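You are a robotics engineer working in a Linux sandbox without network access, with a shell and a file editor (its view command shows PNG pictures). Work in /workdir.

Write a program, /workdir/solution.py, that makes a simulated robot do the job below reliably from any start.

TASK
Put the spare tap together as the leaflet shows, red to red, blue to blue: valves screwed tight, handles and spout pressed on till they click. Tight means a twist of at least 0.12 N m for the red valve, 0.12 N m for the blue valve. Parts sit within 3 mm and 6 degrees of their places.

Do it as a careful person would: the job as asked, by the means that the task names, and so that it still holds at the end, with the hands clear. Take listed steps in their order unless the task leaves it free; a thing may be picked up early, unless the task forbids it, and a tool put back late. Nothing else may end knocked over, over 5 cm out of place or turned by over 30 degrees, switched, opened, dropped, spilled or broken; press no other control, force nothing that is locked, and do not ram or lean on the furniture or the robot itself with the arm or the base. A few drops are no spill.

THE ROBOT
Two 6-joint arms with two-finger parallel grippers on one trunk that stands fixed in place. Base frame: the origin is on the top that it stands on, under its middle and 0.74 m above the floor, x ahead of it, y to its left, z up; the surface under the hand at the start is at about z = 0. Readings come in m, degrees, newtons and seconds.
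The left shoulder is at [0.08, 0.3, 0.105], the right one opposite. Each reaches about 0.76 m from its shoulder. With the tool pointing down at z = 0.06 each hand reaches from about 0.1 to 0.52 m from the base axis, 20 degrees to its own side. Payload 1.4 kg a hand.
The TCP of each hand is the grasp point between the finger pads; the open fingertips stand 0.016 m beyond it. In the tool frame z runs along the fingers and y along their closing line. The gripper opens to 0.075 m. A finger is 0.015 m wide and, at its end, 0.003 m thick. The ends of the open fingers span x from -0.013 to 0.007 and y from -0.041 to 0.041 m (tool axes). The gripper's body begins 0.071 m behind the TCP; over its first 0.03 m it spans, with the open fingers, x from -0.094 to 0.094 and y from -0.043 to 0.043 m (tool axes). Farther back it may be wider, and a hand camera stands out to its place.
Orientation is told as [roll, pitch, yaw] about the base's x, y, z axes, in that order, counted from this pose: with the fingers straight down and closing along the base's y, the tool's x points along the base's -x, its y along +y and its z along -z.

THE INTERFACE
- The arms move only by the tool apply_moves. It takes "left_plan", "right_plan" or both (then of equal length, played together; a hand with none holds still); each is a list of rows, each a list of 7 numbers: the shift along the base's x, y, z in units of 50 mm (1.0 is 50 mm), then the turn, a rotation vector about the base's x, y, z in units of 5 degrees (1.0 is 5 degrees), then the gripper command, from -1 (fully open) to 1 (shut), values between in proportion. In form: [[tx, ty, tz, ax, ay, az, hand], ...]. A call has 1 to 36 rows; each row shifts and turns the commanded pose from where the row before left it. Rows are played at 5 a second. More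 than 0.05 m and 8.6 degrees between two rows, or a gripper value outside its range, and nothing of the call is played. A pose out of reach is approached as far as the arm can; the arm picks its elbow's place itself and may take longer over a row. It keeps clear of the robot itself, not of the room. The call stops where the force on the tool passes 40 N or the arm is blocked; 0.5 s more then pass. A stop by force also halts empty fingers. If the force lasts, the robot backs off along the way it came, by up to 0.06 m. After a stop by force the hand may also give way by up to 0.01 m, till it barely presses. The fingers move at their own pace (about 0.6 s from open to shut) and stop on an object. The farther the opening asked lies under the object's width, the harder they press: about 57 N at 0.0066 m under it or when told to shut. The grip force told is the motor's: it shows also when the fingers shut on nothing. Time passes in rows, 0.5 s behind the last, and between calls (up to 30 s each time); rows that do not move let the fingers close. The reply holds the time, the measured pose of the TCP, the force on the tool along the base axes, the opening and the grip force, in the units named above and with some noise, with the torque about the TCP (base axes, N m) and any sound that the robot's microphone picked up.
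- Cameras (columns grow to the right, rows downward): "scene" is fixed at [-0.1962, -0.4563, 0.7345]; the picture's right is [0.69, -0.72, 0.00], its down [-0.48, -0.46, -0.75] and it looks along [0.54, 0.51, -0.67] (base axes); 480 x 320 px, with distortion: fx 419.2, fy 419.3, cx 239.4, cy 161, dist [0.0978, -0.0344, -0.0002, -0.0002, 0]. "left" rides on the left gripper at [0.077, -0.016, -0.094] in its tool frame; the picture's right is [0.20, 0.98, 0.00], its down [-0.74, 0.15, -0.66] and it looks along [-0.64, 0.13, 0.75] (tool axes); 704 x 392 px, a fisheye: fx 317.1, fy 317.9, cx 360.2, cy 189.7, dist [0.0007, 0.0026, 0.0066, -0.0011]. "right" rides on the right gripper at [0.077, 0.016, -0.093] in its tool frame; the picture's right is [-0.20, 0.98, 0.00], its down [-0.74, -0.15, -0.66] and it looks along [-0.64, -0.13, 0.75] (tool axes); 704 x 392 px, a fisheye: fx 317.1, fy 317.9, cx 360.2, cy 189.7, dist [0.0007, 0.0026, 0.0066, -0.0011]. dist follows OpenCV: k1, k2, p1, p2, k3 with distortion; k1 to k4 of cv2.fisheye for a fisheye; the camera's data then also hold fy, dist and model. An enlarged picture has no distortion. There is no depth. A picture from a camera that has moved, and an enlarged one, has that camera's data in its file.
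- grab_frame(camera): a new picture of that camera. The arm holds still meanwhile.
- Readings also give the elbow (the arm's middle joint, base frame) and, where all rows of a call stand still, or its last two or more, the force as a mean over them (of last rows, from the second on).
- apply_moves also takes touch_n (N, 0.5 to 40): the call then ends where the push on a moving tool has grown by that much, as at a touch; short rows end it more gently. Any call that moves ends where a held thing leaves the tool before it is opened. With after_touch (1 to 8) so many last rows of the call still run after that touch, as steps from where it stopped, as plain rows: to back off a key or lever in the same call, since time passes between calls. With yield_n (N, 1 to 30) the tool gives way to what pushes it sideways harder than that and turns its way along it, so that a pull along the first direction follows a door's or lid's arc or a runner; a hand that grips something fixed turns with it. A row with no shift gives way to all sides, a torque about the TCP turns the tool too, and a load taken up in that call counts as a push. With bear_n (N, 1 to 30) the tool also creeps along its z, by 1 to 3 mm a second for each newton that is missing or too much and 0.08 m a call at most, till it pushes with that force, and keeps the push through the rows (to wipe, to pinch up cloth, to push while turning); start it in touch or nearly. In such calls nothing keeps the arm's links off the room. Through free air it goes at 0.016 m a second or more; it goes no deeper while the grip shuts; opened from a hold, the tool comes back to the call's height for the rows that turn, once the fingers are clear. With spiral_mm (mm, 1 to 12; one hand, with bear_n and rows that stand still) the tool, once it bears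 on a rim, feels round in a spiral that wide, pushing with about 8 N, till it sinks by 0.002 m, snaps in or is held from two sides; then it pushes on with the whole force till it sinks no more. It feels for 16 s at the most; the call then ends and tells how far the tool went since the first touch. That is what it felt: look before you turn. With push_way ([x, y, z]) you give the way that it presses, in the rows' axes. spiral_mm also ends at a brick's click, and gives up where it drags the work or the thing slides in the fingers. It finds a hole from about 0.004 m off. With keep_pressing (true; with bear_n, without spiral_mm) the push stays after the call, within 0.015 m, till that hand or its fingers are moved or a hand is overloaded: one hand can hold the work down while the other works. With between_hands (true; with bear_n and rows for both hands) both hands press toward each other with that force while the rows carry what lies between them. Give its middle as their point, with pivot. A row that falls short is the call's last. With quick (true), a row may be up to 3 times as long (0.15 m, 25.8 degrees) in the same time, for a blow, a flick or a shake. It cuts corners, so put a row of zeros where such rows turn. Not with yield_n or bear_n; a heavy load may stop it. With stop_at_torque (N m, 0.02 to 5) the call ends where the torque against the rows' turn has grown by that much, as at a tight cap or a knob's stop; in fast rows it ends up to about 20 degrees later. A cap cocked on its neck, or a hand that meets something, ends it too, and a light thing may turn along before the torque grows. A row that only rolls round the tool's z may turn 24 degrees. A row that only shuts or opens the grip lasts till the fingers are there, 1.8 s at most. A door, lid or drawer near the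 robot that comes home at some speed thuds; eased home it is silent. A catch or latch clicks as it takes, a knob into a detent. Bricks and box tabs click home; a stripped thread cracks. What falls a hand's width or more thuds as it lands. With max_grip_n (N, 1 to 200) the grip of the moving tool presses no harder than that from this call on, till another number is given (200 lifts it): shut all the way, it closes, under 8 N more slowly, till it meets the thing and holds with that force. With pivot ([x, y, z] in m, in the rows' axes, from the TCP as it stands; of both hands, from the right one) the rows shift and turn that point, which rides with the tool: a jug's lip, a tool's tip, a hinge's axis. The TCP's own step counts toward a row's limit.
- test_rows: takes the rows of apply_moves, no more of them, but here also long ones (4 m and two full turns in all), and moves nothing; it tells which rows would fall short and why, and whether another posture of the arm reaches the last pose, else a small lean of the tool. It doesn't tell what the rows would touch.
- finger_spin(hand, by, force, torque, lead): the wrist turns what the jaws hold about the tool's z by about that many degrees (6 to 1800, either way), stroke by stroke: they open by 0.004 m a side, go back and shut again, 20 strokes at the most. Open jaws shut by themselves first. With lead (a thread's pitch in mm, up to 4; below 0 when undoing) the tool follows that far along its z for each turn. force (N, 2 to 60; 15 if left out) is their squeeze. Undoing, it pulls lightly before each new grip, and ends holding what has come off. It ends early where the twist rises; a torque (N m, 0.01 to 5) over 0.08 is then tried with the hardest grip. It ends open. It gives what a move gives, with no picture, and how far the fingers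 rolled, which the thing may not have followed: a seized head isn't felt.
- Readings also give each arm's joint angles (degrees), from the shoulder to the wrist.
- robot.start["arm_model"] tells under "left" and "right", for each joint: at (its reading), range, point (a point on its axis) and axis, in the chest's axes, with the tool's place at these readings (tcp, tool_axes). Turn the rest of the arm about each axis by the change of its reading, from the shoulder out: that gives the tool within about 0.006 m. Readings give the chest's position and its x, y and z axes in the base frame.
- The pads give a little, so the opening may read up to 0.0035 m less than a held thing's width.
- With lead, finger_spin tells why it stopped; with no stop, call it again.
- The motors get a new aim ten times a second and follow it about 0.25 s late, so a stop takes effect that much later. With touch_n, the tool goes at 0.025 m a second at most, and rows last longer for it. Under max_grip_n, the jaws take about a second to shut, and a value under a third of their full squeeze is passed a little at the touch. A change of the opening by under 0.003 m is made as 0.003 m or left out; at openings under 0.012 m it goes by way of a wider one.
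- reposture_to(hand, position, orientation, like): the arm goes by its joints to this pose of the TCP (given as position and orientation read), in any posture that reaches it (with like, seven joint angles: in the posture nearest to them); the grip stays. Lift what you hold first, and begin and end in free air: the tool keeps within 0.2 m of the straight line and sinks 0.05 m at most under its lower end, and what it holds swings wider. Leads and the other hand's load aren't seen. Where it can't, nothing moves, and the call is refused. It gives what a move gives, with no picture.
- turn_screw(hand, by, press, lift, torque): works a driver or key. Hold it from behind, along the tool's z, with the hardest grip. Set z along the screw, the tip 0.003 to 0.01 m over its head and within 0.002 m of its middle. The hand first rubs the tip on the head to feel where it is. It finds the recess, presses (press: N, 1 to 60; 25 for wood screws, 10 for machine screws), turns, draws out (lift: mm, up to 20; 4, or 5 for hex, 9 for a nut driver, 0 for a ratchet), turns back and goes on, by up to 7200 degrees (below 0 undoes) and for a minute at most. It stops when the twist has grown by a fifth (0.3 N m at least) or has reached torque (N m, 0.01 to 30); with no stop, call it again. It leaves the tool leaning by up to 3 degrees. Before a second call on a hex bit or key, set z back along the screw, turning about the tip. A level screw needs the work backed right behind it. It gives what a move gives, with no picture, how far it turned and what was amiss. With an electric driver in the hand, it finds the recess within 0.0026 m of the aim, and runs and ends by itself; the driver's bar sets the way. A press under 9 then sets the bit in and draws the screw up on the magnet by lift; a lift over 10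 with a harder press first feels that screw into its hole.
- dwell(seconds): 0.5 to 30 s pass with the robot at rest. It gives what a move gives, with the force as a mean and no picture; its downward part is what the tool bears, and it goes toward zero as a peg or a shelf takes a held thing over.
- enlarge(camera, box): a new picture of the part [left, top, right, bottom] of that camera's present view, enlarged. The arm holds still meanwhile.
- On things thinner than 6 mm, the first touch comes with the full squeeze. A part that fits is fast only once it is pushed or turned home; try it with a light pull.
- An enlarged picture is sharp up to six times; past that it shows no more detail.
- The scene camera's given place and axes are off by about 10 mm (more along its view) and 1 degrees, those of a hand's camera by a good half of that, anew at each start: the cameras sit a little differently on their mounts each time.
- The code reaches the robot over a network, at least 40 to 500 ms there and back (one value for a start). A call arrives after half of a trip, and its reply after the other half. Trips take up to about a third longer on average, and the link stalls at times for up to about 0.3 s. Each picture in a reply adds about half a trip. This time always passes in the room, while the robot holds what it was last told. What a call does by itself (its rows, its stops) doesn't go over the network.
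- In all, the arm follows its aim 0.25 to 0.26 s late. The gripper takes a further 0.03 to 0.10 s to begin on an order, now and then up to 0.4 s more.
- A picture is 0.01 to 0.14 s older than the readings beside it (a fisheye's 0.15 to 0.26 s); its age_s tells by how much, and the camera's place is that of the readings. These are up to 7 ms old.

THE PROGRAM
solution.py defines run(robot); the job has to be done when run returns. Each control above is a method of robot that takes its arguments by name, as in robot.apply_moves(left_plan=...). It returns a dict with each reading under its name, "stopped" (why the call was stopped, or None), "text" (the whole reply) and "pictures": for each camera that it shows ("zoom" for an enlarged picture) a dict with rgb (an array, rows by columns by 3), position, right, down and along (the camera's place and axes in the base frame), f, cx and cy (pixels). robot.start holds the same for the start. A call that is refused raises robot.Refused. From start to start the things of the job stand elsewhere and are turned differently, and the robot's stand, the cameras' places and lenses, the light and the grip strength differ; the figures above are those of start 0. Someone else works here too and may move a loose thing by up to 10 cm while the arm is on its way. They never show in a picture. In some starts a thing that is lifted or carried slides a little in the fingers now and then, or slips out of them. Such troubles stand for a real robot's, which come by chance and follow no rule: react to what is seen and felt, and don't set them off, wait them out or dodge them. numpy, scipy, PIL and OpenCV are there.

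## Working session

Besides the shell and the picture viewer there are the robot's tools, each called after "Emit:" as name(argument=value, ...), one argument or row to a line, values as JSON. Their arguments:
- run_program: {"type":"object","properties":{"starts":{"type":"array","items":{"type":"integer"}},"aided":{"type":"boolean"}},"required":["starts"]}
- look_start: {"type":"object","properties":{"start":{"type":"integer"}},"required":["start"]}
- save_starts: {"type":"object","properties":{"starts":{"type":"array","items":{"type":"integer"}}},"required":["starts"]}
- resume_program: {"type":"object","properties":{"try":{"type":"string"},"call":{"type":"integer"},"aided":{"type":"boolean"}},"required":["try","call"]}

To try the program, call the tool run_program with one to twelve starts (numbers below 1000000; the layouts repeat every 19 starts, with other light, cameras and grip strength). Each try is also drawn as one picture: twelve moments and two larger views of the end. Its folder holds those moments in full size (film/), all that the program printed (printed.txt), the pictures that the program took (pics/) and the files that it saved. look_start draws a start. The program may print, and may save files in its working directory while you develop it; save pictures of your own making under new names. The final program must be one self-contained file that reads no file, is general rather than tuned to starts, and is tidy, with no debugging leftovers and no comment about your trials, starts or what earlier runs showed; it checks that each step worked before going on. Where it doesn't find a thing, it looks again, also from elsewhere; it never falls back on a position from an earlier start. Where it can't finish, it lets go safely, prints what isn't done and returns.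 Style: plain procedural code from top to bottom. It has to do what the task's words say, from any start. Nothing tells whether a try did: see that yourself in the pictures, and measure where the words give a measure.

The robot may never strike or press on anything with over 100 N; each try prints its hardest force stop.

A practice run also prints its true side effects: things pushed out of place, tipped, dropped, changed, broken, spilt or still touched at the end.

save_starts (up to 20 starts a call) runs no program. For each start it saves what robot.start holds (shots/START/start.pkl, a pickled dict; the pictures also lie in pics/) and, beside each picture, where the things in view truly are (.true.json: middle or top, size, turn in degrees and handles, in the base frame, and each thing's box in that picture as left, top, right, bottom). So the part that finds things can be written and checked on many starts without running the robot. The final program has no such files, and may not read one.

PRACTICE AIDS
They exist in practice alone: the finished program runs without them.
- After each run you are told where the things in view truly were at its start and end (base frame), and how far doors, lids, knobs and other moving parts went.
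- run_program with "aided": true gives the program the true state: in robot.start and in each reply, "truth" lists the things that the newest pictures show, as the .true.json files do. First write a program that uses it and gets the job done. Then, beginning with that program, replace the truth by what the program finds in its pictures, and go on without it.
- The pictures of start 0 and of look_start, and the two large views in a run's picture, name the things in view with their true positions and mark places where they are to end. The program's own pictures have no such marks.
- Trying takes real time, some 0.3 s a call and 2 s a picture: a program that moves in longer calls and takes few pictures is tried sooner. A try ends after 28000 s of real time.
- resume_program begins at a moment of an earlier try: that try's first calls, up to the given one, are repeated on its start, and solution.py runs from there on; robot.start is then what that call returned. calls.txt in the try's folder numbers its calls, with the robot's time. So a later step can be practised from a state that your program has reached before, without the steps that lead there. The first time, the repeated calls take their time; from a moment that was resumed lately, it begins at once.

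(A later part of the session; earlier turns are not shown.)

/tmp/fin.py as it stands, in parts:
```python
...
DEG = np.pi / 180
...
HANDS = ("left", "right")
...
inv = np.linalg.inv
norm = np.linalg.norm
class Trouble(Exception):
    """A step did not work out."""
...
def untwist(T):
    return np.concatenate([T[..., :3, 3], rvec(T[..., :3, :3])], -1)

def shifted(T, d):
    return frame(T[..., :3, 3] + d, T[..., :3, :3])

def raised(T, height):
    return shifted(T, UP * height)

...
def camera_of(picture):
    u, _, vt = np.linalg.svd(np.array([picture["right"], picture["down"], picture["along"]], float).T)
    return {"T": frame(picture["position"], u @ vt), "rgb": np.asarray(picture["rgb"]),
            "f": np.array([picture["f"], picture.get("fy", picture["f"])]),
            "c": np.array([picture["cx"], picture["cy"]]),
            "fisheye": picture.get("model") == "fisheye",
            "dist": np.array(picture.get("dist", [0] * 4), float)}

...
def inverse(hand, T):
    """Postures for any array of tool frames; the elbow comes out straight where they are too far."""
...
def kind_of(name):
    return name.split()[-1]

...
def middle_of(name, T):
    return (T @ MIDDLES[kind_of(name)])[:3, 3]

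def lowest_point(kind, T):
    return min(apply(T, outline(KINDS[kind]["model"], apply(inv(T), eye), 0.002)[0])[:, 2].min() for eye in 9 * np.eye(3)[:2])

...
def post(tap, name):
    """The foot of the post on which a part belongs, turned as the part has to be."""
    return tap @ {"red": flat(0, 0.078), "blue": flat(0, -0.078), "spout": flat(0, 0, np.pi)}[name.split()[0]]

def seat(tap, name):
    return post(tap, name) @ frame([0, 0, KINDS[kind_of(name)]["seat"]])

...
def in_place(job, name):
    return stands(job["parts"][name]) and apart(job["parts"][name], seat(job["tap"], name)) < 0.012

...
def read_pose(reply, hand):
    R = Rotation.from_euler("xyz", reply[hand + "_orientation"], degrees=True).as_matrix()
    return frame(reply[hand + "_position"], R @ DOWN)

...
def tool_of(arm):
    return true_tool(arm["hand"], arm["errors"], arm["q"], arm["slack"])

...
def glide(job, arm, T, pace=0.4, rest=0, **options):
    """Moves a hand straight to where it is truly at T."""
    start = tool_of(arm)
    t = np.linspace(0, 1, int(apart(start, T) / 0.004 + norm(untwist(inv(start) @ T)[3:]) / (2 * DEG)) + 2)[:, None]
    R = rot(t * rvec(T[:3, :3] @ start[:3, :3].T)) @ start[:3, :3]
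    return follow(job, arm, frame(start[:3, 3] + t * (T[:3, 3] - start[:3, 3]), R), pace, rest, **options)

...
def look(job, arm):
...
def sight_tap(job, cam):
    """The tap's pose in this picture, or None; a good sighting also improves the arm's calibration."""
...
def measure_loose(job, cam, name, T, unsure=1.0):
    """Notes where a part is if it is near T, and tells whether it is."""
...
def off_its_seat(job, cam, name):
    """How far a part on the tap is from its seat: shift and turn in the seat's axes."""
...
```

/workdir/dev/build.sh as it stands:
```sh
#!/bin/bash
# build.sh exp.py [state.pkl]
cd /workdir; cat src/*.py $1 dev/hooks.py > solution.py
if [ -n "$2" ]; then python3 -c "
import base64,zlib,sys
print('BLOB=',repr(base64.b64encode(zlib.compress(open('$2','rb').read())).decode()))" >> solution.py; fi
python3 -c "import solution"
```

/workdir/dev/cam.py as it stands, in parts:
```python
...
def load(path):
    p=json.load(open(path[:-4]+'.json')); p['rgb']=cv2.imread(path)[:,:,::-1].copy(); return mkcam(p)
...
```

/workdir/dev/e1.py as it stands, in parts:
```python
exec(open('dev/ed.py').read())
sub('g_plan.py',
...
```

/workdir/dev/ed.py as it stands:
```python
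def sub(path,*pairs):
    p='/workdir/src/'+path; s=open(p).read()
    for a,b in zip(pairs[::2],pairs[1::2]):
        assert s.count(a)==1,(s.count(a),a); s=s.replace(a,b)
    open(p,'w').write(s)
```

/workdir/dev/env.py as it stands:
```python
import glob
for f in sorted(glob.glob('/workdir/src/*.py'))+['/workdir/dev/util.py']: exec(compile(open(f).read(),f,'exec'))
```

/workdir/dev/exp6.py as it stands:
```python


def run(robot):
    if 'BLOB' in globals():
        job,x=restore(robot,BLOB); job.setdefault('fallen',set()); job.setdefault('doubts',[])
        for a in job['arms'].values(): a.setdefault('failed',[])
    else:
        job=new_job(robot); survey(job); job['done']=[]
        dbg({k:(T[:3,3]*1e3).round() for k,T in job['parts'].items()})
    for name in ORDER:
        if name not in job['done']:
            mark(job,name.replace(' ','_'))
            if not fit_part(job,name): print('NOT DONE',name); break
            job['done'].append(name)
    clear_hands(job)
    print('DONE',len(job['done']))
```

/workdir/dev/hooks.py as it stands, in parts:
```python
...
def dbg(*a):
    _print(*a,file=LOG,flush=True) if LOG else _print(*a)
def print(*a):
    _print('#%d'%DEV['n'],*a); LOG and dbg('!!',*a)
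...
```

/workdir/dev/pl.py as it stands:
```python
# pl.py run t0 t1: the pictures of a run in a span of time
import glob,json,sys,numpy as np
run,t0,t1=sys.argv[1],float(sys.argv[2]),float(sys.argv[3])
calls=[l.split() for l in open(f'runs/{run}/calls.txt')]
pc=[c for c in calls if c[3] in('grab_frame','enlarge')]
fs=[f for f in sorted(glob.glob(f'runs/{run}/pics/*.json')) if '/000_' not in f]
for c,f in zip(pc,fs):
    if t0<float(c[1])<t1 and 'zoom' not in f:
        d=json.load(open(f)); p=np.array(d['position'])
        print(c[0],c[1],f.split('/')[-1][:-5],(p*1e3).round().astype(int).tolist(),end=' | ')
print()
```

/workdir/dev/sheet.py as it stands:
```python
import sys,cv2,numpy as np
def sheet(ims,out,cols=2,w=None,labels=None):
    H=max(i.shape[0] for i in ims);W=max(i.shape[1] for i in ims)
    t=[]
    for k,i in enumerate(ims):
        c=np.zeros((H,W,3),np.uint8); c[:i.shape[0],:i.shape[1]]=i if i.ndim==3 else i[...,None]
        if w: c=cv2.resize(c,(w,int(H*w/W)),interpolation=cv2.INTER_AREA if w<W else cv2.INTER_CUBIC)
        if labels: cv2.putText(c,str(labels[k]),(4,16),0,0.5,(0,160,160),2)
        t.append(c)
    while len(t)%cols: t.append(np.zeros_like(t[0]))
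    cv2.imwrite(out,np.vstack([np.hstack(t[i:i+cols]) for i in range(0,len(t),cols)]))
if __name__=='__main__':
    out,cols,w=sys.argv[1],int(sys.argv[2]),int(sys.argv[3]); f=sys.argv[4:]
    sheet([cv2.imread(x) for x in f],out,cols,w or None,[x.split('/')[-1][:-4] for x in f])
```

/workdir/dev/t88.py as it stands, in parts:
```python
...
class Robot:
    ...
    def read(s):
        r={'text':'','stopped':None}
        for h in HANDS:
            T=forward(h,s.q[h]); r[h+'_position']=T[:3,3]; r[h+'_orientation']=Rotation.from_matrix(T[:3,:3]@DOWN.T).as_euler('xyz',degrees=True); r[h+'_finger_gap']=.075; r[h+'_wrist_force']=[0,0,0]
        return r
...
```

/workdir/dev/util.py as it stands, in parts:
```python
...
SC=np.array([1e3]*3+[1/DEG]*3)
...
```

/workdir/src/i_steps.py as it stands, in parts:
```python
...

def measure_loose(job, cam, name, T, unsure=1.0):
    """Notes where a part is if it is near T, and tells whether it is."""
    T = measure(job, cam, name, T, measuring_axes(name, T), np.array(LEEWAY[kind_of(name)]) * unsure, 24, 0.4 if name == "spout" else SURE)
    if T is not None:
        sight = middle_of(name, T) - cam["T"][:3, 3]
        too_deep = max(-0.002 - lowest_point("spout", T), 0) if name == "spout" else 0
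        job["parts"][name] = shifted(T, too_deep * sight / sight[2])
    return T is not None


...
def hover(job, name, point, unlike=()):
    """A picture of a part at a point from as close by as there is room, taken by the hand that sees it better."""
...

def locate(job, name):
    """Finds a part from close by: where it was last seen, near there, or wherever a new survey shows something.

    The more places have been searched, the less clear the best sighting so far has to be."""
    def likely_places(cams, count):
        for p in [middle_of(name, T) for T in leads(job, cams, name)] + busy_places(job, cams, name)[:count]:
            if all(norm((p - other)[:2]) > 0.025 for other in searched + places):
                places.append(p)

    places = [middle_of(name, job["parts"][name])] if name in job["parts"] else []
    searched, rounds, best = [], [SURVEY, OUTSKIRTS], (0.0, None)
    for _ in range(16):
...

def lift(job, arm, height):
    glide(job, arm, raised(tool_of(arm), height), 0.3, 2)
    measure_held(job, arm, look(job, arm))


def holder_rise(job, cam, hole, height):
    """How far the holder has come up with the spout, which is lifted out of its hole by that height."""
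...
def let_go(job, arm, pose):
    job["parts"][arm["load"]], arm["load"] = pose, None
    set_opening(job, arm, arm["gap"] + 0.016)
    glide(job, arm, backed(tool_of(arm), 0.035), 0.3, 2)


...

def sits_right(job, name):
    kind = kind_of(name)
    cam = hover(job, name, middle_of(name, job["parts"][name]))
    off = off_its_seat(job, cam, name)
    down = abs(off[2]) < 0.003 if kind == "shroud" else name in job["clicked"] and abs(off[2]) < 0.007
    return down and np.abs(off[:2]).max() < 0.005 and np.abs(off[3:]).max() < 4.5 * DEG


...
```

```bash
cd /workdir; python3 dev/pl.py 059_start85 480 1050; sed -n '/^def off_its_seat/,/^TIGHT/p' src/i_steps.py >/dev/null; grep -n -B1 -A12 '"shroud": {' src/g_plan.py; grep -n -A6 "^def in_place" src/*.py;  grep -n -A6 "^def seat(" src/*.py
```

```text
250 481.2 287_left [156, 240, 233] | 255 486.1 293_left [158, 239, 210] | 261 499.1 299_left [224, 243, 272] | 264 503.5 302_left [238, 450, 215] | 268 512.9 307_left [157, 452, 150] | 272 516.4 311_left [154, 454, 126] | 279 524.3 318_left [154, 454, 139] | 282 531.5 321_left [155, 77, 244] | 288 537.5 327_left [154, 76, 238] | 292 541.0 332_left [156, 77, 239] | 294 542.1 334_left [156, 77, 239] | 300 548.2 340_left [155, 77, 214] | 306 559.4 346_left [215, 88, 274] | 309 562.3 349_left [210, 86, 274] | 313 569.0 353_left [150, 75, 230] | 319 574.8 360_left [156, 79, 211] | 326 583.1 367_left [158, 80, 244] | 329 585.3 370_left [159, 79, 250] | 333 588.8 374_left [159, 78, 244] | 335 589.9 376_left [159, 78, 244] | 341 596.0 382_left [158, 77, 218] | 347 607.0 389_left [214, 88, 274] | 350 609.7 392_left [209, 86, 274] | 354 616.3 396_left [170, 81, 241] | 357 618.7 399_left [153, 79, 209] | 362 624.5 404_left [162, 78, 190] | 369 644.2 412_right [298, 59, 272] | 372 648.2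 415_right [196, 26, 241] | 375 661.8 418_right [240, -194, 316] | 380 701.4 424_left [238, 409, 395] | 382 709.1 426_left [314, 191, 465] | 384 711.4 428_left [180, 110, 442] | 386 714.2 430_left [239, 224, 458] | 388 718.4 432_left [187, 454, 445] | 390 721.1 434_left [251, 366, 422] | 393 730.9 438_right [240, -410, 393] | 395 738.6 440_right [315, -190, 465] | 397 740.9 442_right [181, -112, 440] | 399 743.6 444_right [243, -224, 459] | 401 747.8 446_right [184, -455, 445] | 403 750.3 448_right [251, -362, 419] | 406 765.5 451_right [316, -36, 166] | 409 774.0 455_right [232, -194, 314] | 415 822.3 462_left [238, 408, 394] | 417 830.1 464_left [313, 190, 465] | 419 832.4 466_left [181, 113, 441] | 421 835.2 468_left [239, 220, 458] | 423 839.3 470_left [186, 456, 448] | 425 842.0 472_left [250, 361, 419] | 428 851.9 475_right [240, -410, 394] | 430 859.6 477_right [315, -191, 463] | 432 862.1 479_right [179, -110, 442] | 434 864.9 482_right [243, -228, 458] | 436 869.0 484_right [186, -453, 445] | 438 871.6 486_right [251, -363, 422] | 440 882.8 488_left [106, 24, 177] | 443 889.1 491_left [336, 138, 217] | 446 894.4 494_left [259, 221, 206] | 449 903.0 497_left [298, 144, 216] | 452 907.8 500_left [245, 242, 196] | 455 919.4 504_left [371, 228, 218] | 457 922.8 506_left [380, 156, 220] | 459 926.2 508_left [379, 263, 219] | 461 929.3 510_left [362, 201, 218] | 464 940.8 513_left [345, 87, 200] | 468 953.6 517_right [241, -198, 319] | 473 992.5 523_left [237, 413, 395] | 475 1000.3 525_left [313, 190, 463] | 477 1002.6 527_left [180, 110, 441] | 479 1005.3 529_left [240, 222, 461] | 481 1009.5 531_left [187, 457, 445] | 483 1012.2 533_left [252, 364, 423] | 486 1022.0 536_right [240, -411, 392] | 488 1029.8 538_right [315, -191, 465] | 490 1032.1 540_right [180, -111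, 440] | 492 1034.9 543_right [243, -226, 458] | 494 1039.0 545_right [185, -454, 443] | 496 1041.5 547_right [252, -364, 421] | 
141-        "balls": balls_of([(0, 0, 8, 9), (0, 0, 18, 13), (0, 0, 28, 11), (0, 0, 45, 4), (0, 0, 58, 4)])},
142:    "shroud": {
143-        "model": SHROUD, "rolls": (0,), "grasps": shroud_grasps(), "seat": 0.076, "way_in": 0.052, "mouths": (0.046, 0.021),
144-        "pick_turns": turns(15), "seat_turns": turns(15), "radius": 0.024, "rests": ((0, 0), (95, 0), (180, 0)),
145-        "releases": ((0, 0, 0), (20, 0, 0.2), (35, 0, 0.5), (88, 0, 1.5), (95, 0, 1.6), (104, 0, 1.9), (180, 0, 3)),
146-        "balls": balls_of([(x, y, z, 8) for x, y in ((12, 0), (-12, 0), (0, 12), (0, -12)) for z in (7, 20)])},
147-    "handle": {
148-        "model": HANDLE, "rolls": (0,), "grasps": handle_grasps(), "seat": 0.1065, "way_in": 0.026, "mouths": (0.0155,),
149-        "pick_turns": turns(90), "seat_turns": turns(90), "radius": 0.03, "rests": ((0, 0), (55, 45), (168, 45), (180, 0)),
150-        "releases": ((0, -45, 0), (18, -45, 0.15), (55, -45, 0.8), (72, -45, 1.0), (84, -45, 1.5), (180, -45, 3)),
151-        "balls": balls_of([(0, 0, 10, 11)] + [(x, y, 19, 6) for x, y in ((23, 0), (-23, 0), (0, 23), (0, -23))])},
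152-    "spout": {
153-        "model": SPOUT, "rolls": (0,), "grasps": spout_grasps(), "seat": 0.082, "way_in": 0.032, "mouths": (0.023,),
154-        "pick_turns": turns(360), "seat_turns": turns(360), "radius": 0.08, "rests": ((90, 90), (90, -90)),
src/g_plan.py:384:def in_place(job, name):
src/g_plan.py-385-    return stands(job["parts"][name]) and apart(job["parts"][name], seat(job["tap"], name)) < 0.012
src/g_plan.py-386-
src/g_plan.py-387-
src/g_plan.py-388-def loose_in_socket(job, name):
src/g_plan.py-389-    return name == "spout" and in_place(job, name) and name not in job["clicked"]
src/g_plan.py-390-
src/g_plan.py:187:def seat(tap, name):
src/g_plan.py-188-    return post(tap, name) @ frame([0, 0, KINDS[kind_of(name)]["seat"]])
src/g_plan.py-189-
src/g_plan.py-190-
src/g_plan.py-191-# The tap's board is fixed in the room: the wall is this far behind it; the sill and the pane are this far to its right, and this high.
src/g_plan.py-192-BACK_WALL = 0.415
src/g_plan.py-193-WINDOW = ((0.665, 0.145), (0.785, 2.0))
```

View /workdir/runs/059_start85/film.png

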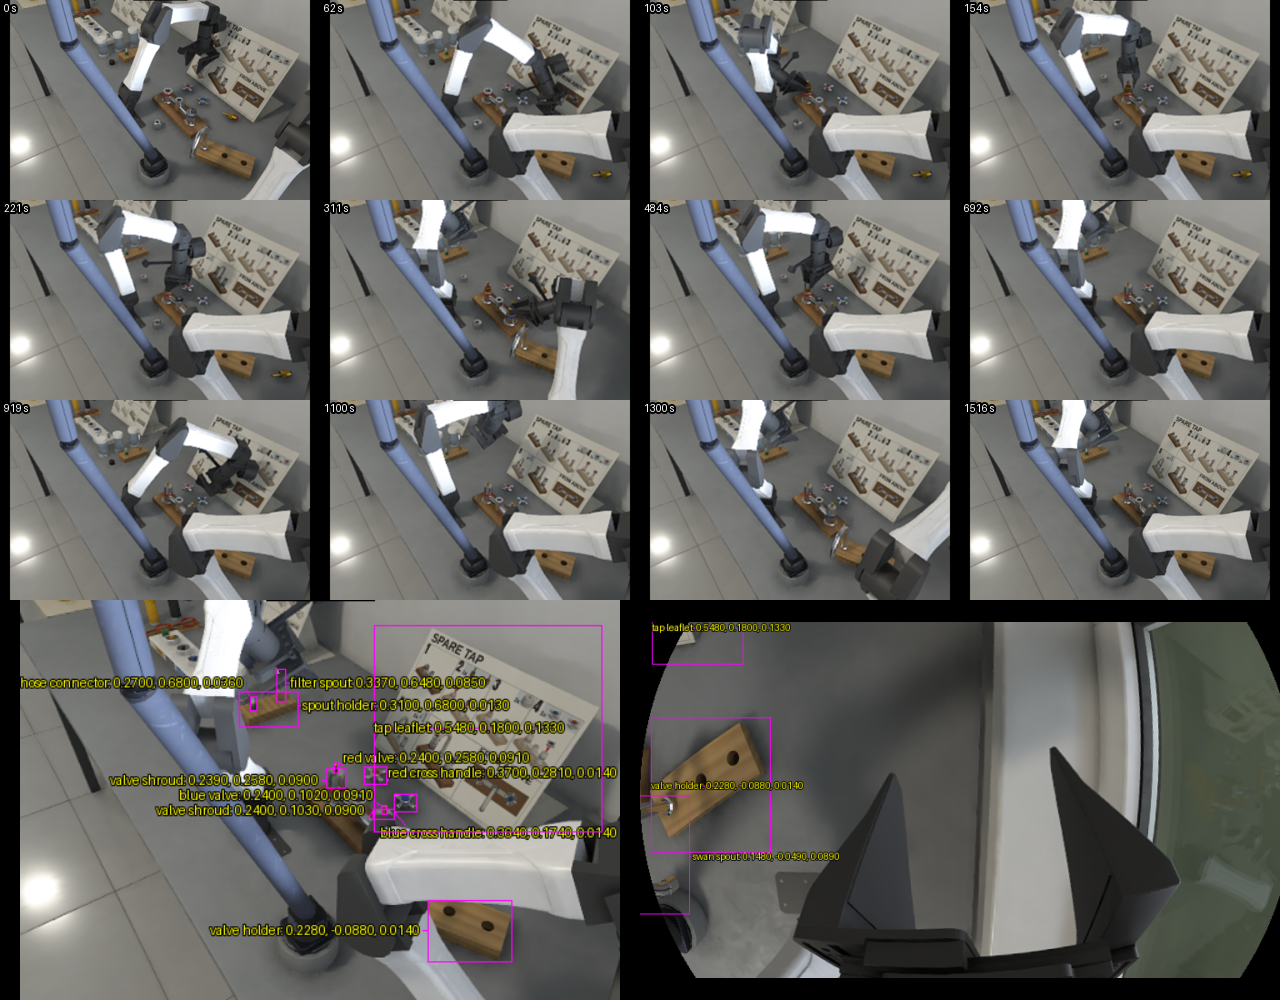

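```bash
cd /workdir; P=runs/059_start85/pics; ls $P | grep png | awk -F_ '$1>=344 && $1<=420' | tr '\n' ' '; python3 dev/sheet.py v/a.jpg 4 345 $P/300_zoom.png $P/346_left.png $P/347_zoom.png $P/350_zoom.png $P/389_left.png $P/390_zoom.png $P/393_zoom.png $P/396_left.png $P/397_zoom.png $P/399_left.png $P/400_zoom.png $P/404_left.png $P/405_zoom.png $P/412_right.png $P/413_zoom.png $P/416_zoom.png
```

```text
346_left.png 347_zoom.png 349_left.png 350_zoom.png 353_left.png 354_zoom.png 360_left.png 361_zoom.png 367_left.png 368_zoom.png 370_left.png 371_zoom.png 374_left.png 375_zoom.png 376_left.png 377_zoom.png 382_left.png 383_zoom.png 389_left.png 390_zoom.png 392_left.png 393_zoom.png 396_left.png 397_zoom.png 399_left.png 400_zoom.png 404_left.png 405_zoom.png 412_right.png 413_zoom.png 415_right.png 416_zoom.png 418_right.png 419_zoom.png 
```

View /workdir/v/a.jpg

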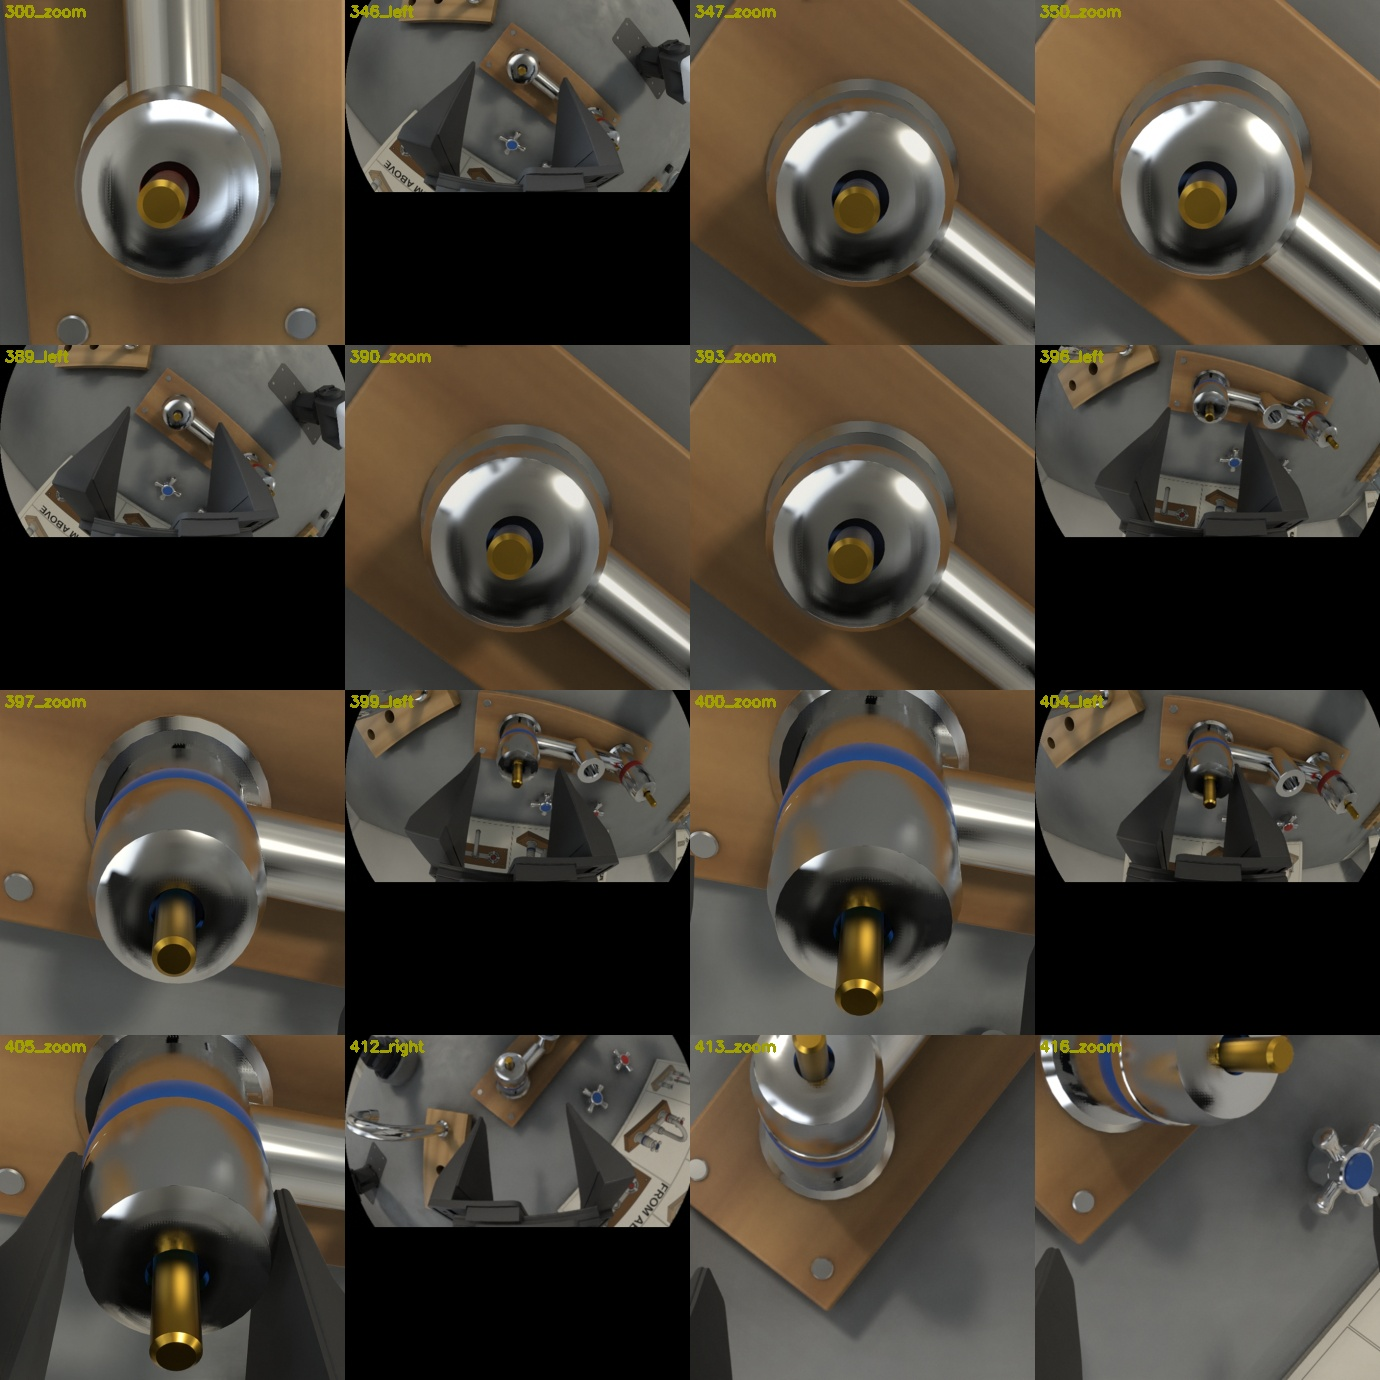

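```bash
cd /workdir; cat > dev/t96.py <<'P'
exec(open('dev/env.py').read())
from PIL import Image
job0=pickle.load(open('runs/058_start66/state_on_blue_shroud.pkl','rb'))[0]
import copy
P='runs/059_start85/pics/'
def pic(f):
    d=json.load(open(f+'.json')); d['rgb']=np.array(Image.open(f+'.png').convert('RGB')); return d
R0={'left_position':[0.3987,0.2979,0.1312],'left_orientation':[-0.2,-0.2,0.1],'right_position':[0.3982,-0.2977,0.1311],'right_orientation':[0.2,-0.1,0.0]}
MOUNT={h:inv(read_pose(R0,h))@camera_of(pic(f'start0/pics/000_{h}'))['T'] for h in HANDS}
class Robot:
    class Refused(Exception): pass
    def grab_frame(s,camera): return {'text':'','pictures':{camera:s.p}}
    def enlarge(s,camera,box): return {'text':'','pictures':{'zoom':s.z}}
def show(cam,model,T,q,T0,axes): print('     fit q=%.2f'%q,(untwist(inv(axes)@T@inv(T0)@axes)*SC).round(1))
def setup(n,h):
    job=copy.deepcopy(job0); r=job['robot']=Robot(); r.p=pic(P+f'{n:03d}_{h}'); r.z=pic(P+f'{n+1:03d}_zoom')
    arm=job['arms'][h]; arm['q']=inverse(h,camera_of(r.p)['T']@inv(MOUNT[h])); arm['gap']=.075; arm['sightings']=[]
    cam=look(job,arm); sight_tap(job,cam); return job,arm,cam
if __name__=='__main__':
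  for n,h,name in ((299,'left','red shroud'),(346,'left','blue shroud'),(349,'left','blue shroud'),(389,'left','blue shroud'),(392,'left','blue shroud'),(396,'left','blue shroud'),(399,'left','blue shroud'),(353,'left','blue shroud')):
    print(n); job,arm,cam=setup(n,h)
    try: off_its_seat(job,cam,name)
    except Trouble as t: print(t)
P
python3 dev/t96.py; grep -h "^seat .* shroud" runs/05[368]_*/log.txt runs/04*/log.txt | tr -d '[]' | awk '{print $6}' | sort -n | tr '\n' ' '
```

```text
299
     fit q=0.69 [ 4.6 -7.3 -0.3 -2.4  0.4  0.5]
     fit q=0.68 [-0.1 -0.   0.3 -0.4 -0.1  0. ]
     fit q=0.68 [-1.3 -2.4  0.5  2.9  0.9  3.3]
     fit q=0.77 [ 0.3  0.2 -0.9 -0.8 -1.2 -0.4]
seat red shroud [-1.05 -2.18 -0.36  2.17 -0.35  0.  ]
346
     fit q=0.71 [-5.3 -9.1 -4.  -1.2  2.7  0.8]
     fit q=0.73 [-0.1 -0.2 -0.3  0.   0.1  0. ]
     fit q=0.72 [-6.  -1.9  0.6 -0.5  4.4 -2.4]
     fit q=0.55 [ 0.2  1.  -0.8  0.7  0.3 -1.1]
seat blue shroud [-5.75 -0.89 -0.24  0.25  4.67  0.  ]
349
     fit q=0.72 [-5.7 -9.6 -3.6 -1.4  3.4  0.5]
     fit q=0.74 [-0.2 -0.2 -0.4 -0.   0.1  0. ]
     fit q=0.69 [-3.8 -1.  -0.4  2.2 -2.7  4.8]
     fit q=0.78 [ 0.4  0.2 -1.6 -0.8 -0.5 -0.5]
seat blue shroud [-3.27 -0.75 -1.99  1.52 -3.17  0.  ]
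389
     fit q=0.71 [-5.5 -8.8 -3.9 -1.2  2.8  0.8]
     fit q=0.73 [-0.2 -0.2 -0.3 -0.   0.1 -0. ]
     fit q=0.68 [-3.4 -0.9 -0.4  1.6 -1.4 -1.2]
     fit q=0.75 [ 0.6  0.5 -0.9 -0.4 -0.9 -0.7]
seat blue shroud [-2.84 -0.45 -1.34  1.23 -2.34 -0.  ]
392
     fit q=0.71 [-5.9 -9.7 -3.6 -1.5  3.4  0.5]
     fit q=0.73 [-0.2 -0.2 -0.4 -0.   0.2  0. ]
     fit q=0.71 [-3.9 -1.1 -0.3  2.2 -2.6 -1.4]
     fit q=0.78 [ 0.3  0.3 -1.5 -0.7 -0.6  0.5]
seat blue shroud [-3.49 -0.71 -1.82  1.5  -3.2   0.  ]
396
     fit q=0.71 [-4.8 -8.  -5.6 -0.3  0.5  0.3]
     fit q=0.71 [-0.2 -0.1 -0.3  0.1 -0.1  0. ]
     fit q=0.72 [-1.  -0.1  0.9 -0.4 -0.5  0.2]
     fit q=0.70 [-0.2  0.3 -0.3 -0.3  1.4  1.7]
seat blue shroud [-1.11  0.19  0.61 -0.75  0.92  0.  ]
399
     fit q=0.68 [-2.7 -7.9 -6.3 -0.5  0.3  0.4]
     fit q=0.69 [-0.2 -0.1 -0.3 -0.  -0.1 -0. ]
     fit q=0.58 [-0.9  0.1 -6.2 -0.5  4.2  1.9]
     fit q=0.44 [-0.7  0.1  1.6 -0.1  0.7  0.8]
     fit q=0.44 [ 2.3  0.4 -2.5 -0.1  0.6  4.6]
seat blue shroud [-1.56  0.13 -4.22 -0.66  4.8  -0.  ]
353
     fit q=0.68 [-1.8 -8.1 -6.2 -0.5  0.2  0.4]
     fit q=0.69 [-0.2 -0.1 -0.3  0.  -0.1 -0. ]
     fit q=0.60 [-2.5 -0.7  1.4 -0.8  1.2 -8.5]
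     fit q=0.54 [ 0.9  0.7 -0.8  0.5 -0.2  2.7]
seat blue shroud [-1.59 -0.08  0.55 -0.22  1.02  0.  ]
-2.19 -1.63 -1.2 -1.03 -1. -0.91 -0.85 -0.81 -0.77 -0.7 -0.69 -0.69 -0.69 -0.68 -0.55 -0.53 -0.5 -0.46 -0.44 -0.43 -0.43 -0.37 -0.36 -0.34 -0.3 -0.27 -0.25 -0.24 -0.23 -0.22 -0.18 -0.16 -0.14 -0.13 -0.12 -0.06 -0.05 -0.04 -0.04 -0. 0.02 0.08 0.08 0.08 0.2 0.26 0.26 0.38 0.42 0.45 0.48 0.5 
```

```bash
cd /workdir; cat > dev/t97.py <<'P'
exec(open('dev/t96.py').read().split("if __name__")[0])
for seq in ((392,396,399),(349,353,360)):
    T=None
    for n in seq:
        job,arm,cam=setup(n,'left'); name='blue shroud'; job['on_tap'].discard(name)
        S=seat(job['tap'],name)
        job['parts'][name]=S if T is None else S@T
        print(n,measure_loose(job,cam,name,job['parts'][name],1.5 if T is None else 1)); T=inv(S)@job['parts'][name]; print('   ->',untwist(T)*SC)
P
python3 dev/t97.py | grep -v "q=0.[67]. .*xx"; sed -n 350,368p runs/059_start85/calls.txt | tr '\n' '|'; python3 - <<'P'
import json,numpy as np
for n in ('353_left','360_left','367_left','396_left','399_left','404_left'):
    d=json.load(open(f'/workdir/runs/059_start85/pics/{n}.json')); print(n,np.round(d['position'],3),np.round(d['along'],2))
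P
```

```text
     fit q=0.71 [-5.9 -9.7 -3.6 -1.5  3.4  0.5]
     fit q=0.68 [-5.2 -2.7 -0.8 -1.7  0.7  6.6]
     fit q=0.55 [ 0.1  0.9 -0.4  0.8  1.1  3. ]
392 True
   -> [-5.66 -2.01 -1.25 -1.06  1.82  0.  ]
     fit q=0.71 [-4.8 -8.  -5.6 -0.3  0.5  0.3]
     fit q=0.70 [ 3.8  1.5  1.6  0.1 -2.   2.1]
     fit q=0.71 [ 0.1  0.5 -0.2  0.2  1.  -2.8]
396 True
   -> [-1.46 -0.05  0.18 -0.73  0.81  0.  ]
     fit q=0.68 [-2.7 -7.9 -6.3 -0.5  0.3  0.4]
     fit q=0.58 [-1.4 -0.6  0.3  0.3  1.4  5. ]
     fit q=0.61 [ 1.9  0.5 -1.2  0.5 -2.5  5.5]
399 True
   -> [-0.82  0.23 -0.77  0.18 -0.41  0.01]
     fit q=0.72 [-5.7 -9.6 -3.6 -1.4  3.4  0.5]
     fit q=0.69 [-4.3 -1.8 -0.6  2.1 -2.5  1. ]
     fit q=0.79 [ 0.3  0.4 -1.9 -0.6 -0.5  0.7]
349 True
   -> [-3.2  -0.93 -2.37  1.51 -3.04 -0.  ]
     fit q=0.68 [-1.8 -8.1 -6.2 -0.5  0.2  0.4]
     fit q=0.51 [-0.5 -0.8 -4.4  1.2 -0.6 10.6]
     fit q=0.42 [ 1.7  0.9 -4.6 -0.2 -0.6 -1.4]
353 True
   -> [ -1.91  -0.12 -11.34   3.13  -3.94   0.03]
     fit q=0.64 [-2.5 -7.5 -6.1 -0.5  0.3  0.6]
     fit q=0.52 [-0.5 -1.2  1.   0.7 -0.2  4. ]
     fit q=0.37 [-0.5  0.7  2.8  0.7  0.3  4.2]
360 True
   -> [-3.14 -0.16 -7.56  5.04 -3.26  0.12]
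350 609.7 s grab_frame|351 610.4 s enlarge|352 613.0 s apply_moves|353 616.2 s apply_moves|354 616.3 s grab_frame|355 616.6 s enlarge|356 618.6 s apply_moves|357 618.7 s grab_frame|358 619.0 s enlarge|359 622.2 s apply_moves|360 623.4 s apply_moves|361 624.5 s apply_moves|362 624.5 s grab_frame|363 624.8 s enlarge|364 626.7 s apply_moves|365 629.3 s apply_moves|366 630.9 s apply_moves|367 638.8 s apply_moves|368 644.2 s apply_moves|353_left [0.15  0.075 0.23 ] [ 0.68  0.11 -0.73]
360_left [0.156 0.079 0.211] [ 0.65  0.09 -0.75]
367_left [0.158 0.08  0.244] [ 0.65  0.09 -0.76]
396_left [0.17  0.081 0.241] [ 0.57  0.08 -0.82]
399_left [0.153 0.079 0.209] [ 0.67  0.09 -0.74]
404_left [0.162 0.078 0.19 ] [ 0.62  0.1  -0.78]
```

```bash
cd /workdir; cat > /tmp/e.py <<'P'
exec(open('dev/ed.py').read())
sub('i_steps.py', '''def sits_right(job, name):
    kind = kind_of(name)
    cam = hover(job, name, middle_of(name, job["parts"][name]))
    off = off_its_seat(job, cam, name)
    down = abs(off[2]) < 0.003 if kind == "shroud" else name in job["clicked"] and abs(off[2]) < 0.007
    return down and np.abs(off[:2]).max() < 0.005 and np.abs(off[3:]).max() < 4.5 * DEG
''','''def is_home(job, name, off):
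    """A shroud is centred by its valve once it is down; the other parts have to have clicked, and to stand square."""
    if kind_of(name) == "shroud":
        return -0.006 < off[2] < 0.003 and norm(off[:2]) < 0.01
    return name in job["clicked"] and abs(off[2]) < 0.007 and np.abs(off[:2]).max() < 0.005 and np.abs(off[3:]).max() < 4.5 * DEG


def sits_right(job, name):
    """Looks whether a part is home; if it doesn't seem so, pictures from two other sides have their say."""
    eyes, offs = [], []
    for _ in range(3):
        cam = hover(job, name, middle_of(name, job["parts"][name]), eyes)
        eyes.append(cam["T"][:3, 3])
        offs.append(off_its_seat(job, cam, name))
        if is_home(job, name, np.median(offs, 0)):
            return True
    return False
''',
'''        sight = middle_of(name, T) - cam["T"][:3, 3]
        too_deep = max(-0.002 - lowest_point("spout", T), 0) if name == "spout" else 0
        job["parts"][name] = shifted(T, too_deep * sight / sight[2])
''','''        sight = middle_of(name, T) - cam["T"][:3, 3]
        job["parts"][name] = shifted(T, max(too_deep(job, name, T), 0) * sight / sight[2])
''',
'''def measure_loose(''','''def too_deep(job, name, T):
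    """How far a spout in this pose would be sunk into the table, or a shroud into its post."""
    if name == "spout":
        return -0.002 - lowest_point("spout", T)
    to_seat = (seat(job["tap"], name) - T)[:3, 3]
    return to_seat[2] if kind_of(name) == "shroud" and norm(to_seat[:2]) < 0.02 else 0


def measure_loose(''',
'''def lift(job, arm, height):
    glide(job, arm, raised(tool_of(arm), height), 0.3, 2)
''','''def lift(job, arm, height):
    name = arm["load"]
    if glide(job, arm, raised(tool_of(arm), height), 0.3, 2)["stopped"] and arm["gap"] > 0.003:
        let_go(job, arm, job["parts"][name])
        raise Trouble(f"the {name} doesn't come up")
''',
'''        locate(job, name)
        T, kind = job["parts"][name], kind_of(name)
        if kind == "valve" and in_place(job, name):
''','''        fell = name in job["fallen"]
        locate(job, name)
        T, kind = job["parts"][name], kind_of(name)
        if in_place(job, name) and (kind == "valve" or kind == "shroud" and fell):
''')
P
python3 /tmp/e.py; grep -n "left the tool" runs/0[45]*/log.txt | cut -c1-150 | head -30; grep -n -B3 -A3 "slide_out(job, arm)$" src/i_steps.py | head -20
```

```text
runs/043_start12/log.txt:13:   #85 left {} F [-0.1, 0.0, -0.9] gap 0.0 | stopped in row 9 (left hand): the held thing left the tool
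runs/043_start12/log.txt:14:!! spout: the left arm was stopped on its way: stopped in row 9 (left hand): the held thing left the tool; the commanded p
runs/044_start41/log.txt:67:   #539 right {} F [1.4, 0.0, 0.3] gap 0.0 | stopped in row 4 (right hand): the held thing left the tool
runs/044_start41/log.txt:68:!! spout: the right arm was stopped on its way: stopped in row 4 (right hand): the held thing left the tool; the commanded
runs/053_start48/log.txt:276:   #415 left {} F [0.2, -0.2, -0.9] gap 0.0 | stopped in row 9 (left hand): the held thing left the tool
runs/053_start48/log.txt:277:!! red handle: the left arm was stopped on its way: stopped in row 9 (left hand): the held thing left the tool; the comma
runs/053_start79/log.txt:18:   #40 right {} F [0.5, 0.0, -0.1] gap 0.0 | heard: thud stopped in row 24 (right hand): the held thing left the tool
runs/053_start79/log.txt:19:!! red valve: the right arm was stopped on its way: stopped in row 24 (right hand): the held thing left the tool; the comm
runs/054_start1/log.txt:68:   #124 left {} F [-0.3, 0.1, -1.1] gap 0.0 | stopped in row 5 (left hand): the held thing left the tool
runs/055_start0/log.txt:81:   #101 left {} F [-0.6, -0.9, -0.4] gap 0.0 | stopped in row 4 (left hand): the held thing left the tool
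runs/055_start0/log.txt:82:!! trouble red shroud the left arm was stopped on its way: stopped in row 4 (left hand): the held thing left the tool; the 
runs/055_start0/log.txt:98:   #123 left {} F [-1.7, 0.6, -0.2] gap 0.0 | stopped in row 9 (left hand): the held thing left the tool
runs/055_start0/log.txt:99:!! trouble red handle the left arm was stopped on its way: stopped in row 9 (left hand): the held thing left the tool; the 
runs/056_start50/log.txt:17:   #33 right {} F [0.4, -0.4, -0.9] gap 0.0 | stopped in row 5 (right hand): the held thing left the tool
runs/056_start50/log.txt:29:   #51 right {} F [0.1, -0.5, -0.7] gap 0.0 | stopped in row 5 (right hand): the held thing left the tool
runs/056_start53/log.txt:267:   #387 left {} F [-0.6, -0.9, -0.1] gap 0.0 | stopped in row 9 (left hand): the held thing left the tool
runs/056_start53/log.txt:268:!! red handle: the left arm was stopped on its way: stopped in row 9 (left hand): the held thing left the tool; the comma
runs/056_start56/log.txt:18:   #38 right {} F [1.5, 0.6, 0.8] gap 0.0 | stopped in row 7 (right hand): the held thing left the tool
runs/056_start56/log.txt:19:!! red valve: the right arm was stopped on its way: stopped in row 7 (right hand): the held thing left the tool; the comma
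runs/056_start64/log.txt:80:   #150 left {} F [-0.5, -0.9, -0.6] gap 0.0 | stopped in row 5 (left hand): the held thing left the tool
runs/058_start66/log.txt:133:   #235 left {} F [0.5, -1.1, 1.0] gap 0.0 | stopped in row 5 (left hand): the held thing left the tool
runs/058_start66/log.txt:232:   #331 left {} F [-0.7, -0.4, -0.3] gap 0.0 | stopped in row 5 (left hand): the held thing left the tool
907-            let_go(job, arm, tool_of(arm) @ arm["held"])
908-            continue
909-        if props_holder(job, name):
910:            slide_out(job, arm)
911-        if name == "spout" and stands(T) and T[2, 3] < 0.05:
912-            draw_out(job, arm)
913-            lift(job, arm, 0.0)
```

```bash
cd /workdir; cat dev/exp6.py > dev/exp19.py; cat >> dev/exp19.py <<'P'

_is_home=is_home; SEEN={}
def is_home(job,name,off):
    SEEN[name]=SEEN.get(name,0)+1
    r=_is_home(job,name,off); dbg('home?',name,SEEN[name],r,off*SC)
    return r and SEEN[name]>=3+(name=='blue shroud')
P
bash dev/build.sh dev/exp19.py
```

```text
(no output)
```

Emit:
run_program(
  starts=[85,57,62,74],
  aided=true,
)

```text
start 85: the program ran to its end; ended at 1254 s after 652 calls; force stops 0; side effects: none; picture: runs/060_start85/film.png
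truly, at the start (base frame, m): valve shroud middle [0.127, 0.172, 0.014], turned -59.0 degrees; valve shroud middle [0.24, 0.461, 0.014], turned -158.0 degrees; red valve middle [0.399, 0.042, 0.013], turned 109.0 degrees; red cross handle middle [0.37, 0.281, 0.014], turned -6.0 degrees; blue valve middle [0.339, -0.241, 0.013], turned 152.0 degrees; blue cross handle middle [0.364, 0.174, 0.014], turned 99.0 degrees; swan spout middle [0.148, -0.049, 0.089], turned -65.0 degrees; tap leaflet middle [0.548, 0.18, 0.133], turned -90.0 degrees; valve holder middle [0.228, -0.088, 0.014], turned -61.0 degrees; filter spout middle [0.337, 0.648, 0.085], turned -30.0 degrees; spout holder middle [0.31, 0.68, 0.013], turned -90.0 degrees; hose connector middle [0.27, 0.68, 0.036], turned -90.0 degrees
truly, at the end (base frame, m): valve shroud middle [0.24, 0.258, 0.09], turned -58.0 degrees; valve shroud middle [0.24, 0.102, 0.09], turned -172.0 degrees; red cross handle middle [0.24, 0.258, 0.12], turned 0.0 degrees; blue cross handle middle [0.24, 0.102, 0.12], turned 0.0 degrees; swan spout middle [0.191, 0.18, 0.145], turned -90.0 degrees; filter spout middle [0.337, 0.648, 0.085], turned -30.0 degrees; hose connector middle [0.27, 0.68, 0.036], turned -90.0 degrees; tap leaflet middle [0.548, 0.18, 0.133], turned -90.0 degrees; spout holder middle [0.31, 0.68, 0.013], turned -90.0 degrees; valve holder middle [0.227, -0.089, 0.014], turned -62.0 degrees
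#147 blue valve: the right hand met something
#199 blue valve: the right arm was stopped on its way: stopped in row 4 (right hand): the held thing left the tool; the commanded pose is now the measured one
#392 blue shroud: it doesn't sit right yet
#449 red handle: the red handle has slipped from the fingers
#652 DONE 7

start 57: the program ran to its end; ended at 1153 s after 609 calls; force stops 0; side effects: none; picture: runs/060_start57/film.png
truly, at the start (base frame, m): valve shroud middle [0.446, 0.367, 0.014], turned -143.0 degrees; valve shroud middle [0.411, 0.191, 0.014], turned 81.0 degrees; red cross handle middle [0.32, 0.27, 0.014], turned 7.0 degrees; blue valve middle [0.437, -0.203, 0.011], turned 145.0 degrees; blue cross handle middle [0.306, 0.413, 0.014], turned 96.0 degrees; swan spout middle [0.289, -0.157, 0.089], turned -84.0 degrees; valve holder middle [0.352, -0.221, 0.014], turned -80.0 degrees; tap leaflet middle [0.578, 0.098, 0.133], turned -91.0 degrees; filter spout middle [0.387, 0.548, 0.085], turned -30.0 degrees; hose connector middle [0.32, 0.58, 0.036], turned -90.0 degrees; spout holder middle [0.36, 0.58, 0.013], turned -90.0 degrees; flow knob middle [0.23, 0.58, 0.011], turned -90.0 degrees; filter housing middle [0.425, 0.685, 0.051], turned -90.0 degrees; filter housing middle [0.33, 0.685, 0.051], turned -90.0 degrees; filter housing middle [0.235, 0.685, 0.051], turned -90.0 degrees
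truly, at the end (base frame, m): valve shroud middle [0.289, 0.158, 0.09], turned -143.0 degrees; valve shroud middle [0.29, 0.002, 0.09], turned 68.0 degrees; red cross handle middle [0.29, 0.158, 0.12], turned 0.0 degrees; blue cross handle middle [0.29, 0.002, 0.12], turned 0.0 degrees; swan spout middle [0.241, 0.08, 0.145], turned -90.0 degrees; filter spout middle [0.387, 0.548, 0.085], turned -30.0 degrees; hose connector middle [0.32, 0.58, 0.036], turned -90.0 degrees; flow knob middle [0.23, 0.58, 0.011], turned -90.0 degrees; valve holder middle [0.352, -0.22, 0.014], turned -80.0 degrees; spout holder middle [0.36, 0.58, 0.013], turned -90.0 degrees; filter housing middle [0.235, 0.685, 0.051], turned -90.0 degrees; filter housing middle [0.33, 0.685, 0.051], turned -90.0 degrees; filter housing middle [0.425, 0.685, 0.051], turned -90.0 degrees
#46 red valve: the right arm was stopped on its way: stopped in row 5 (right hand): the held thing left the tool; the commanded pose is now the measured one
#384 blue shroud: it doesn't sit right yet
#609 DONE 7

start 62: the program ran to its end; ended at 1166 s after 625 calls; force stops 0; side effects: none; picture: runs/060_start62/film.png
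truly, at the start (base frame, m): valve shroud middle [0.336, 0.282, 0.014], turned -16.0 degrees; valve shroud middle [0.172, 0.022, 0.014], turned -85.0 degrees; red valve middle [0.442, -0.315, 0.013], turned 172.0 degrees; red cross handle middle [0.419, 0.223, 0.014], turned -49.0 degrees; blue valve middle [0.27, -0.12, 0.013], turned -57.0 degrees; blue cross handle middle [0.43, 0.084, 0.014], turned -32.0 degrees; swan spout middle [0.218, -0.215, 0.089], turned -87.0 degrees; valve holder middle [0.279, -0.282, 0.014], turned -82.0 degrees; filter spout middle [0.387, 0.498, 0.085], turned -30.0 degrees; hose connector middle [0.32, 0.53, 0.036], turned -90.0 degrees; spout holder middle [0.36, 0.53, 0.013], turned -90.0 degrees; tap leaflet middle [0.601, 0.113, 0.133], turned -92.0 degrees; flow knob middle [0.23, 0.53, 0.011], turned -90.0 degrees; filter housing middle [0.425, 0.635, 0.051], turned -90.0 degrees; filter housing middle [0.33, 0.635, 0.051], turned -90.0 degrees
truly, at the end (base frame, m): valve shroud middle [0.291, -0.048, 0.09], turned 43.0 degrees; valve shroud middle [0.29, 0.108, 0.09], turned -115.0 degrees; red cross handle middle [0.29, 0.108, 0.12], turned -180.0 degrees; blue cross handle middle [0.29, -0.048, 0.12], turned 0.0 degrees; swan spout middle [0.241, 0.03, 0.145], turned -90.0 degrees; filter spout middle [0.387, 0.498, 0.085], turned -30.0 degrees; hose connector middle [0.32, 0.53, 0.036], turned -90.0 degrees; valve holder middle [0.279, -0.282, 0.014], turned -82.0 degrees; flow knob middle [0.23, 0.53, 0.011], turned -90.0 degrees; filter housing middle [0.235, 0.635, 0.051], turned -90.0 degrees; spout holder middle [0.36, 0.53, 0.013], turned -90.0 degrees; filter housing middle [0.33, 0.635, 0.051], turned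 -90.0 degrees; filter housing middle [0.425, 0.635, 0.051], turned -90.0 degrees
#394 blue shroud: it doesn't sit right yet
#625 DONE 7

start 74: the program ran to its end; ended at 1107 s after 547 calls; force stops 0; side effects: none; picture: runs/060_start74/film.png
truly, at the start (base frame, m): valve shroud middle [0.336, 0.085, 0.014], turned 82.0 degrees; valve shroud middle [0.324, 0.331, 0.014], turned -171.0 degrees; red valve middle [0.365, 0.013, 0.013], turned 32.0 degrees; red cross handle middle [0.357, 0.203, 0.014], turned 115.0 degrees; blue valve middle [0.254, -0.231, 0.011], turned -17.0 degrees; blue cross handle middle [0.214, 0.295, 0.014], turned 154.0 degrees; swan spout middle [0.31, -0.071, 0.089], turned -89.0 degrees; valve holder middle [0.367, -0.14, 0.014], turned -85.0 degrees; filter spout middle [0.337, 0.548, 0.085], turned -30.0 degrees; tap leaflet middle [0.553, 0.059, 0.133], turned -89.0 degrees; spout holder middle [0.31, 0.58, 0.013], turned -90.0 degrees; hose connector middle [0.27, 0.58, 0.036], turned -90.0 degrees; filter housing middle [0.375, 0.685, 0.051], turned -90.0 degrees; filter housing middle [0.28, 0.685, 0.051], turned -90.0 degrees; filter housing middle [0.185, 0.685, 0.051], turned -90.0 degrees
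truly, at the end (base frame, m): valve shroud middle [0.24, 0.159, 0.09], turned 37.0 degrees; valve shroud middle [0.24, 0.002, 0.09], turned -112.0 degrees; red cross handle middle [0.24, 0.158, 0.12], turned 1.0 degrees; blue cross handle middle [0.24, 0.002, 0.12], turned -179.0 degrees; swan spout middle [0.191, 0.08, 0.145], turned -90.0 degrees; filter spout middle [0.337, 0.548, 0.085], turned -30.0 degrees; hose connector middle [0.27, 0.58, 0.036], turned -90.0 degrees; flow knob middle [0.18, 0.58, 0.011], turned -90.0 degrees; spout holder middle [0.31, 0.58, 0.013], turned -90.0 degrees; filter housing middle [0.185, 0.685, 0.051], turned -90.0 degrees; filter housing middle [0.28, 0.685, 0.051], turned -90.0 degrees; filter housing middle [0.375, 0.685, 0.051], turned -90.0 degrees; valve holder middle [0.367, -0.14, 0.014], turned -85.0 degrees
#330 blue shroud: it doesn't sit right yet
#547 DONE 7
```

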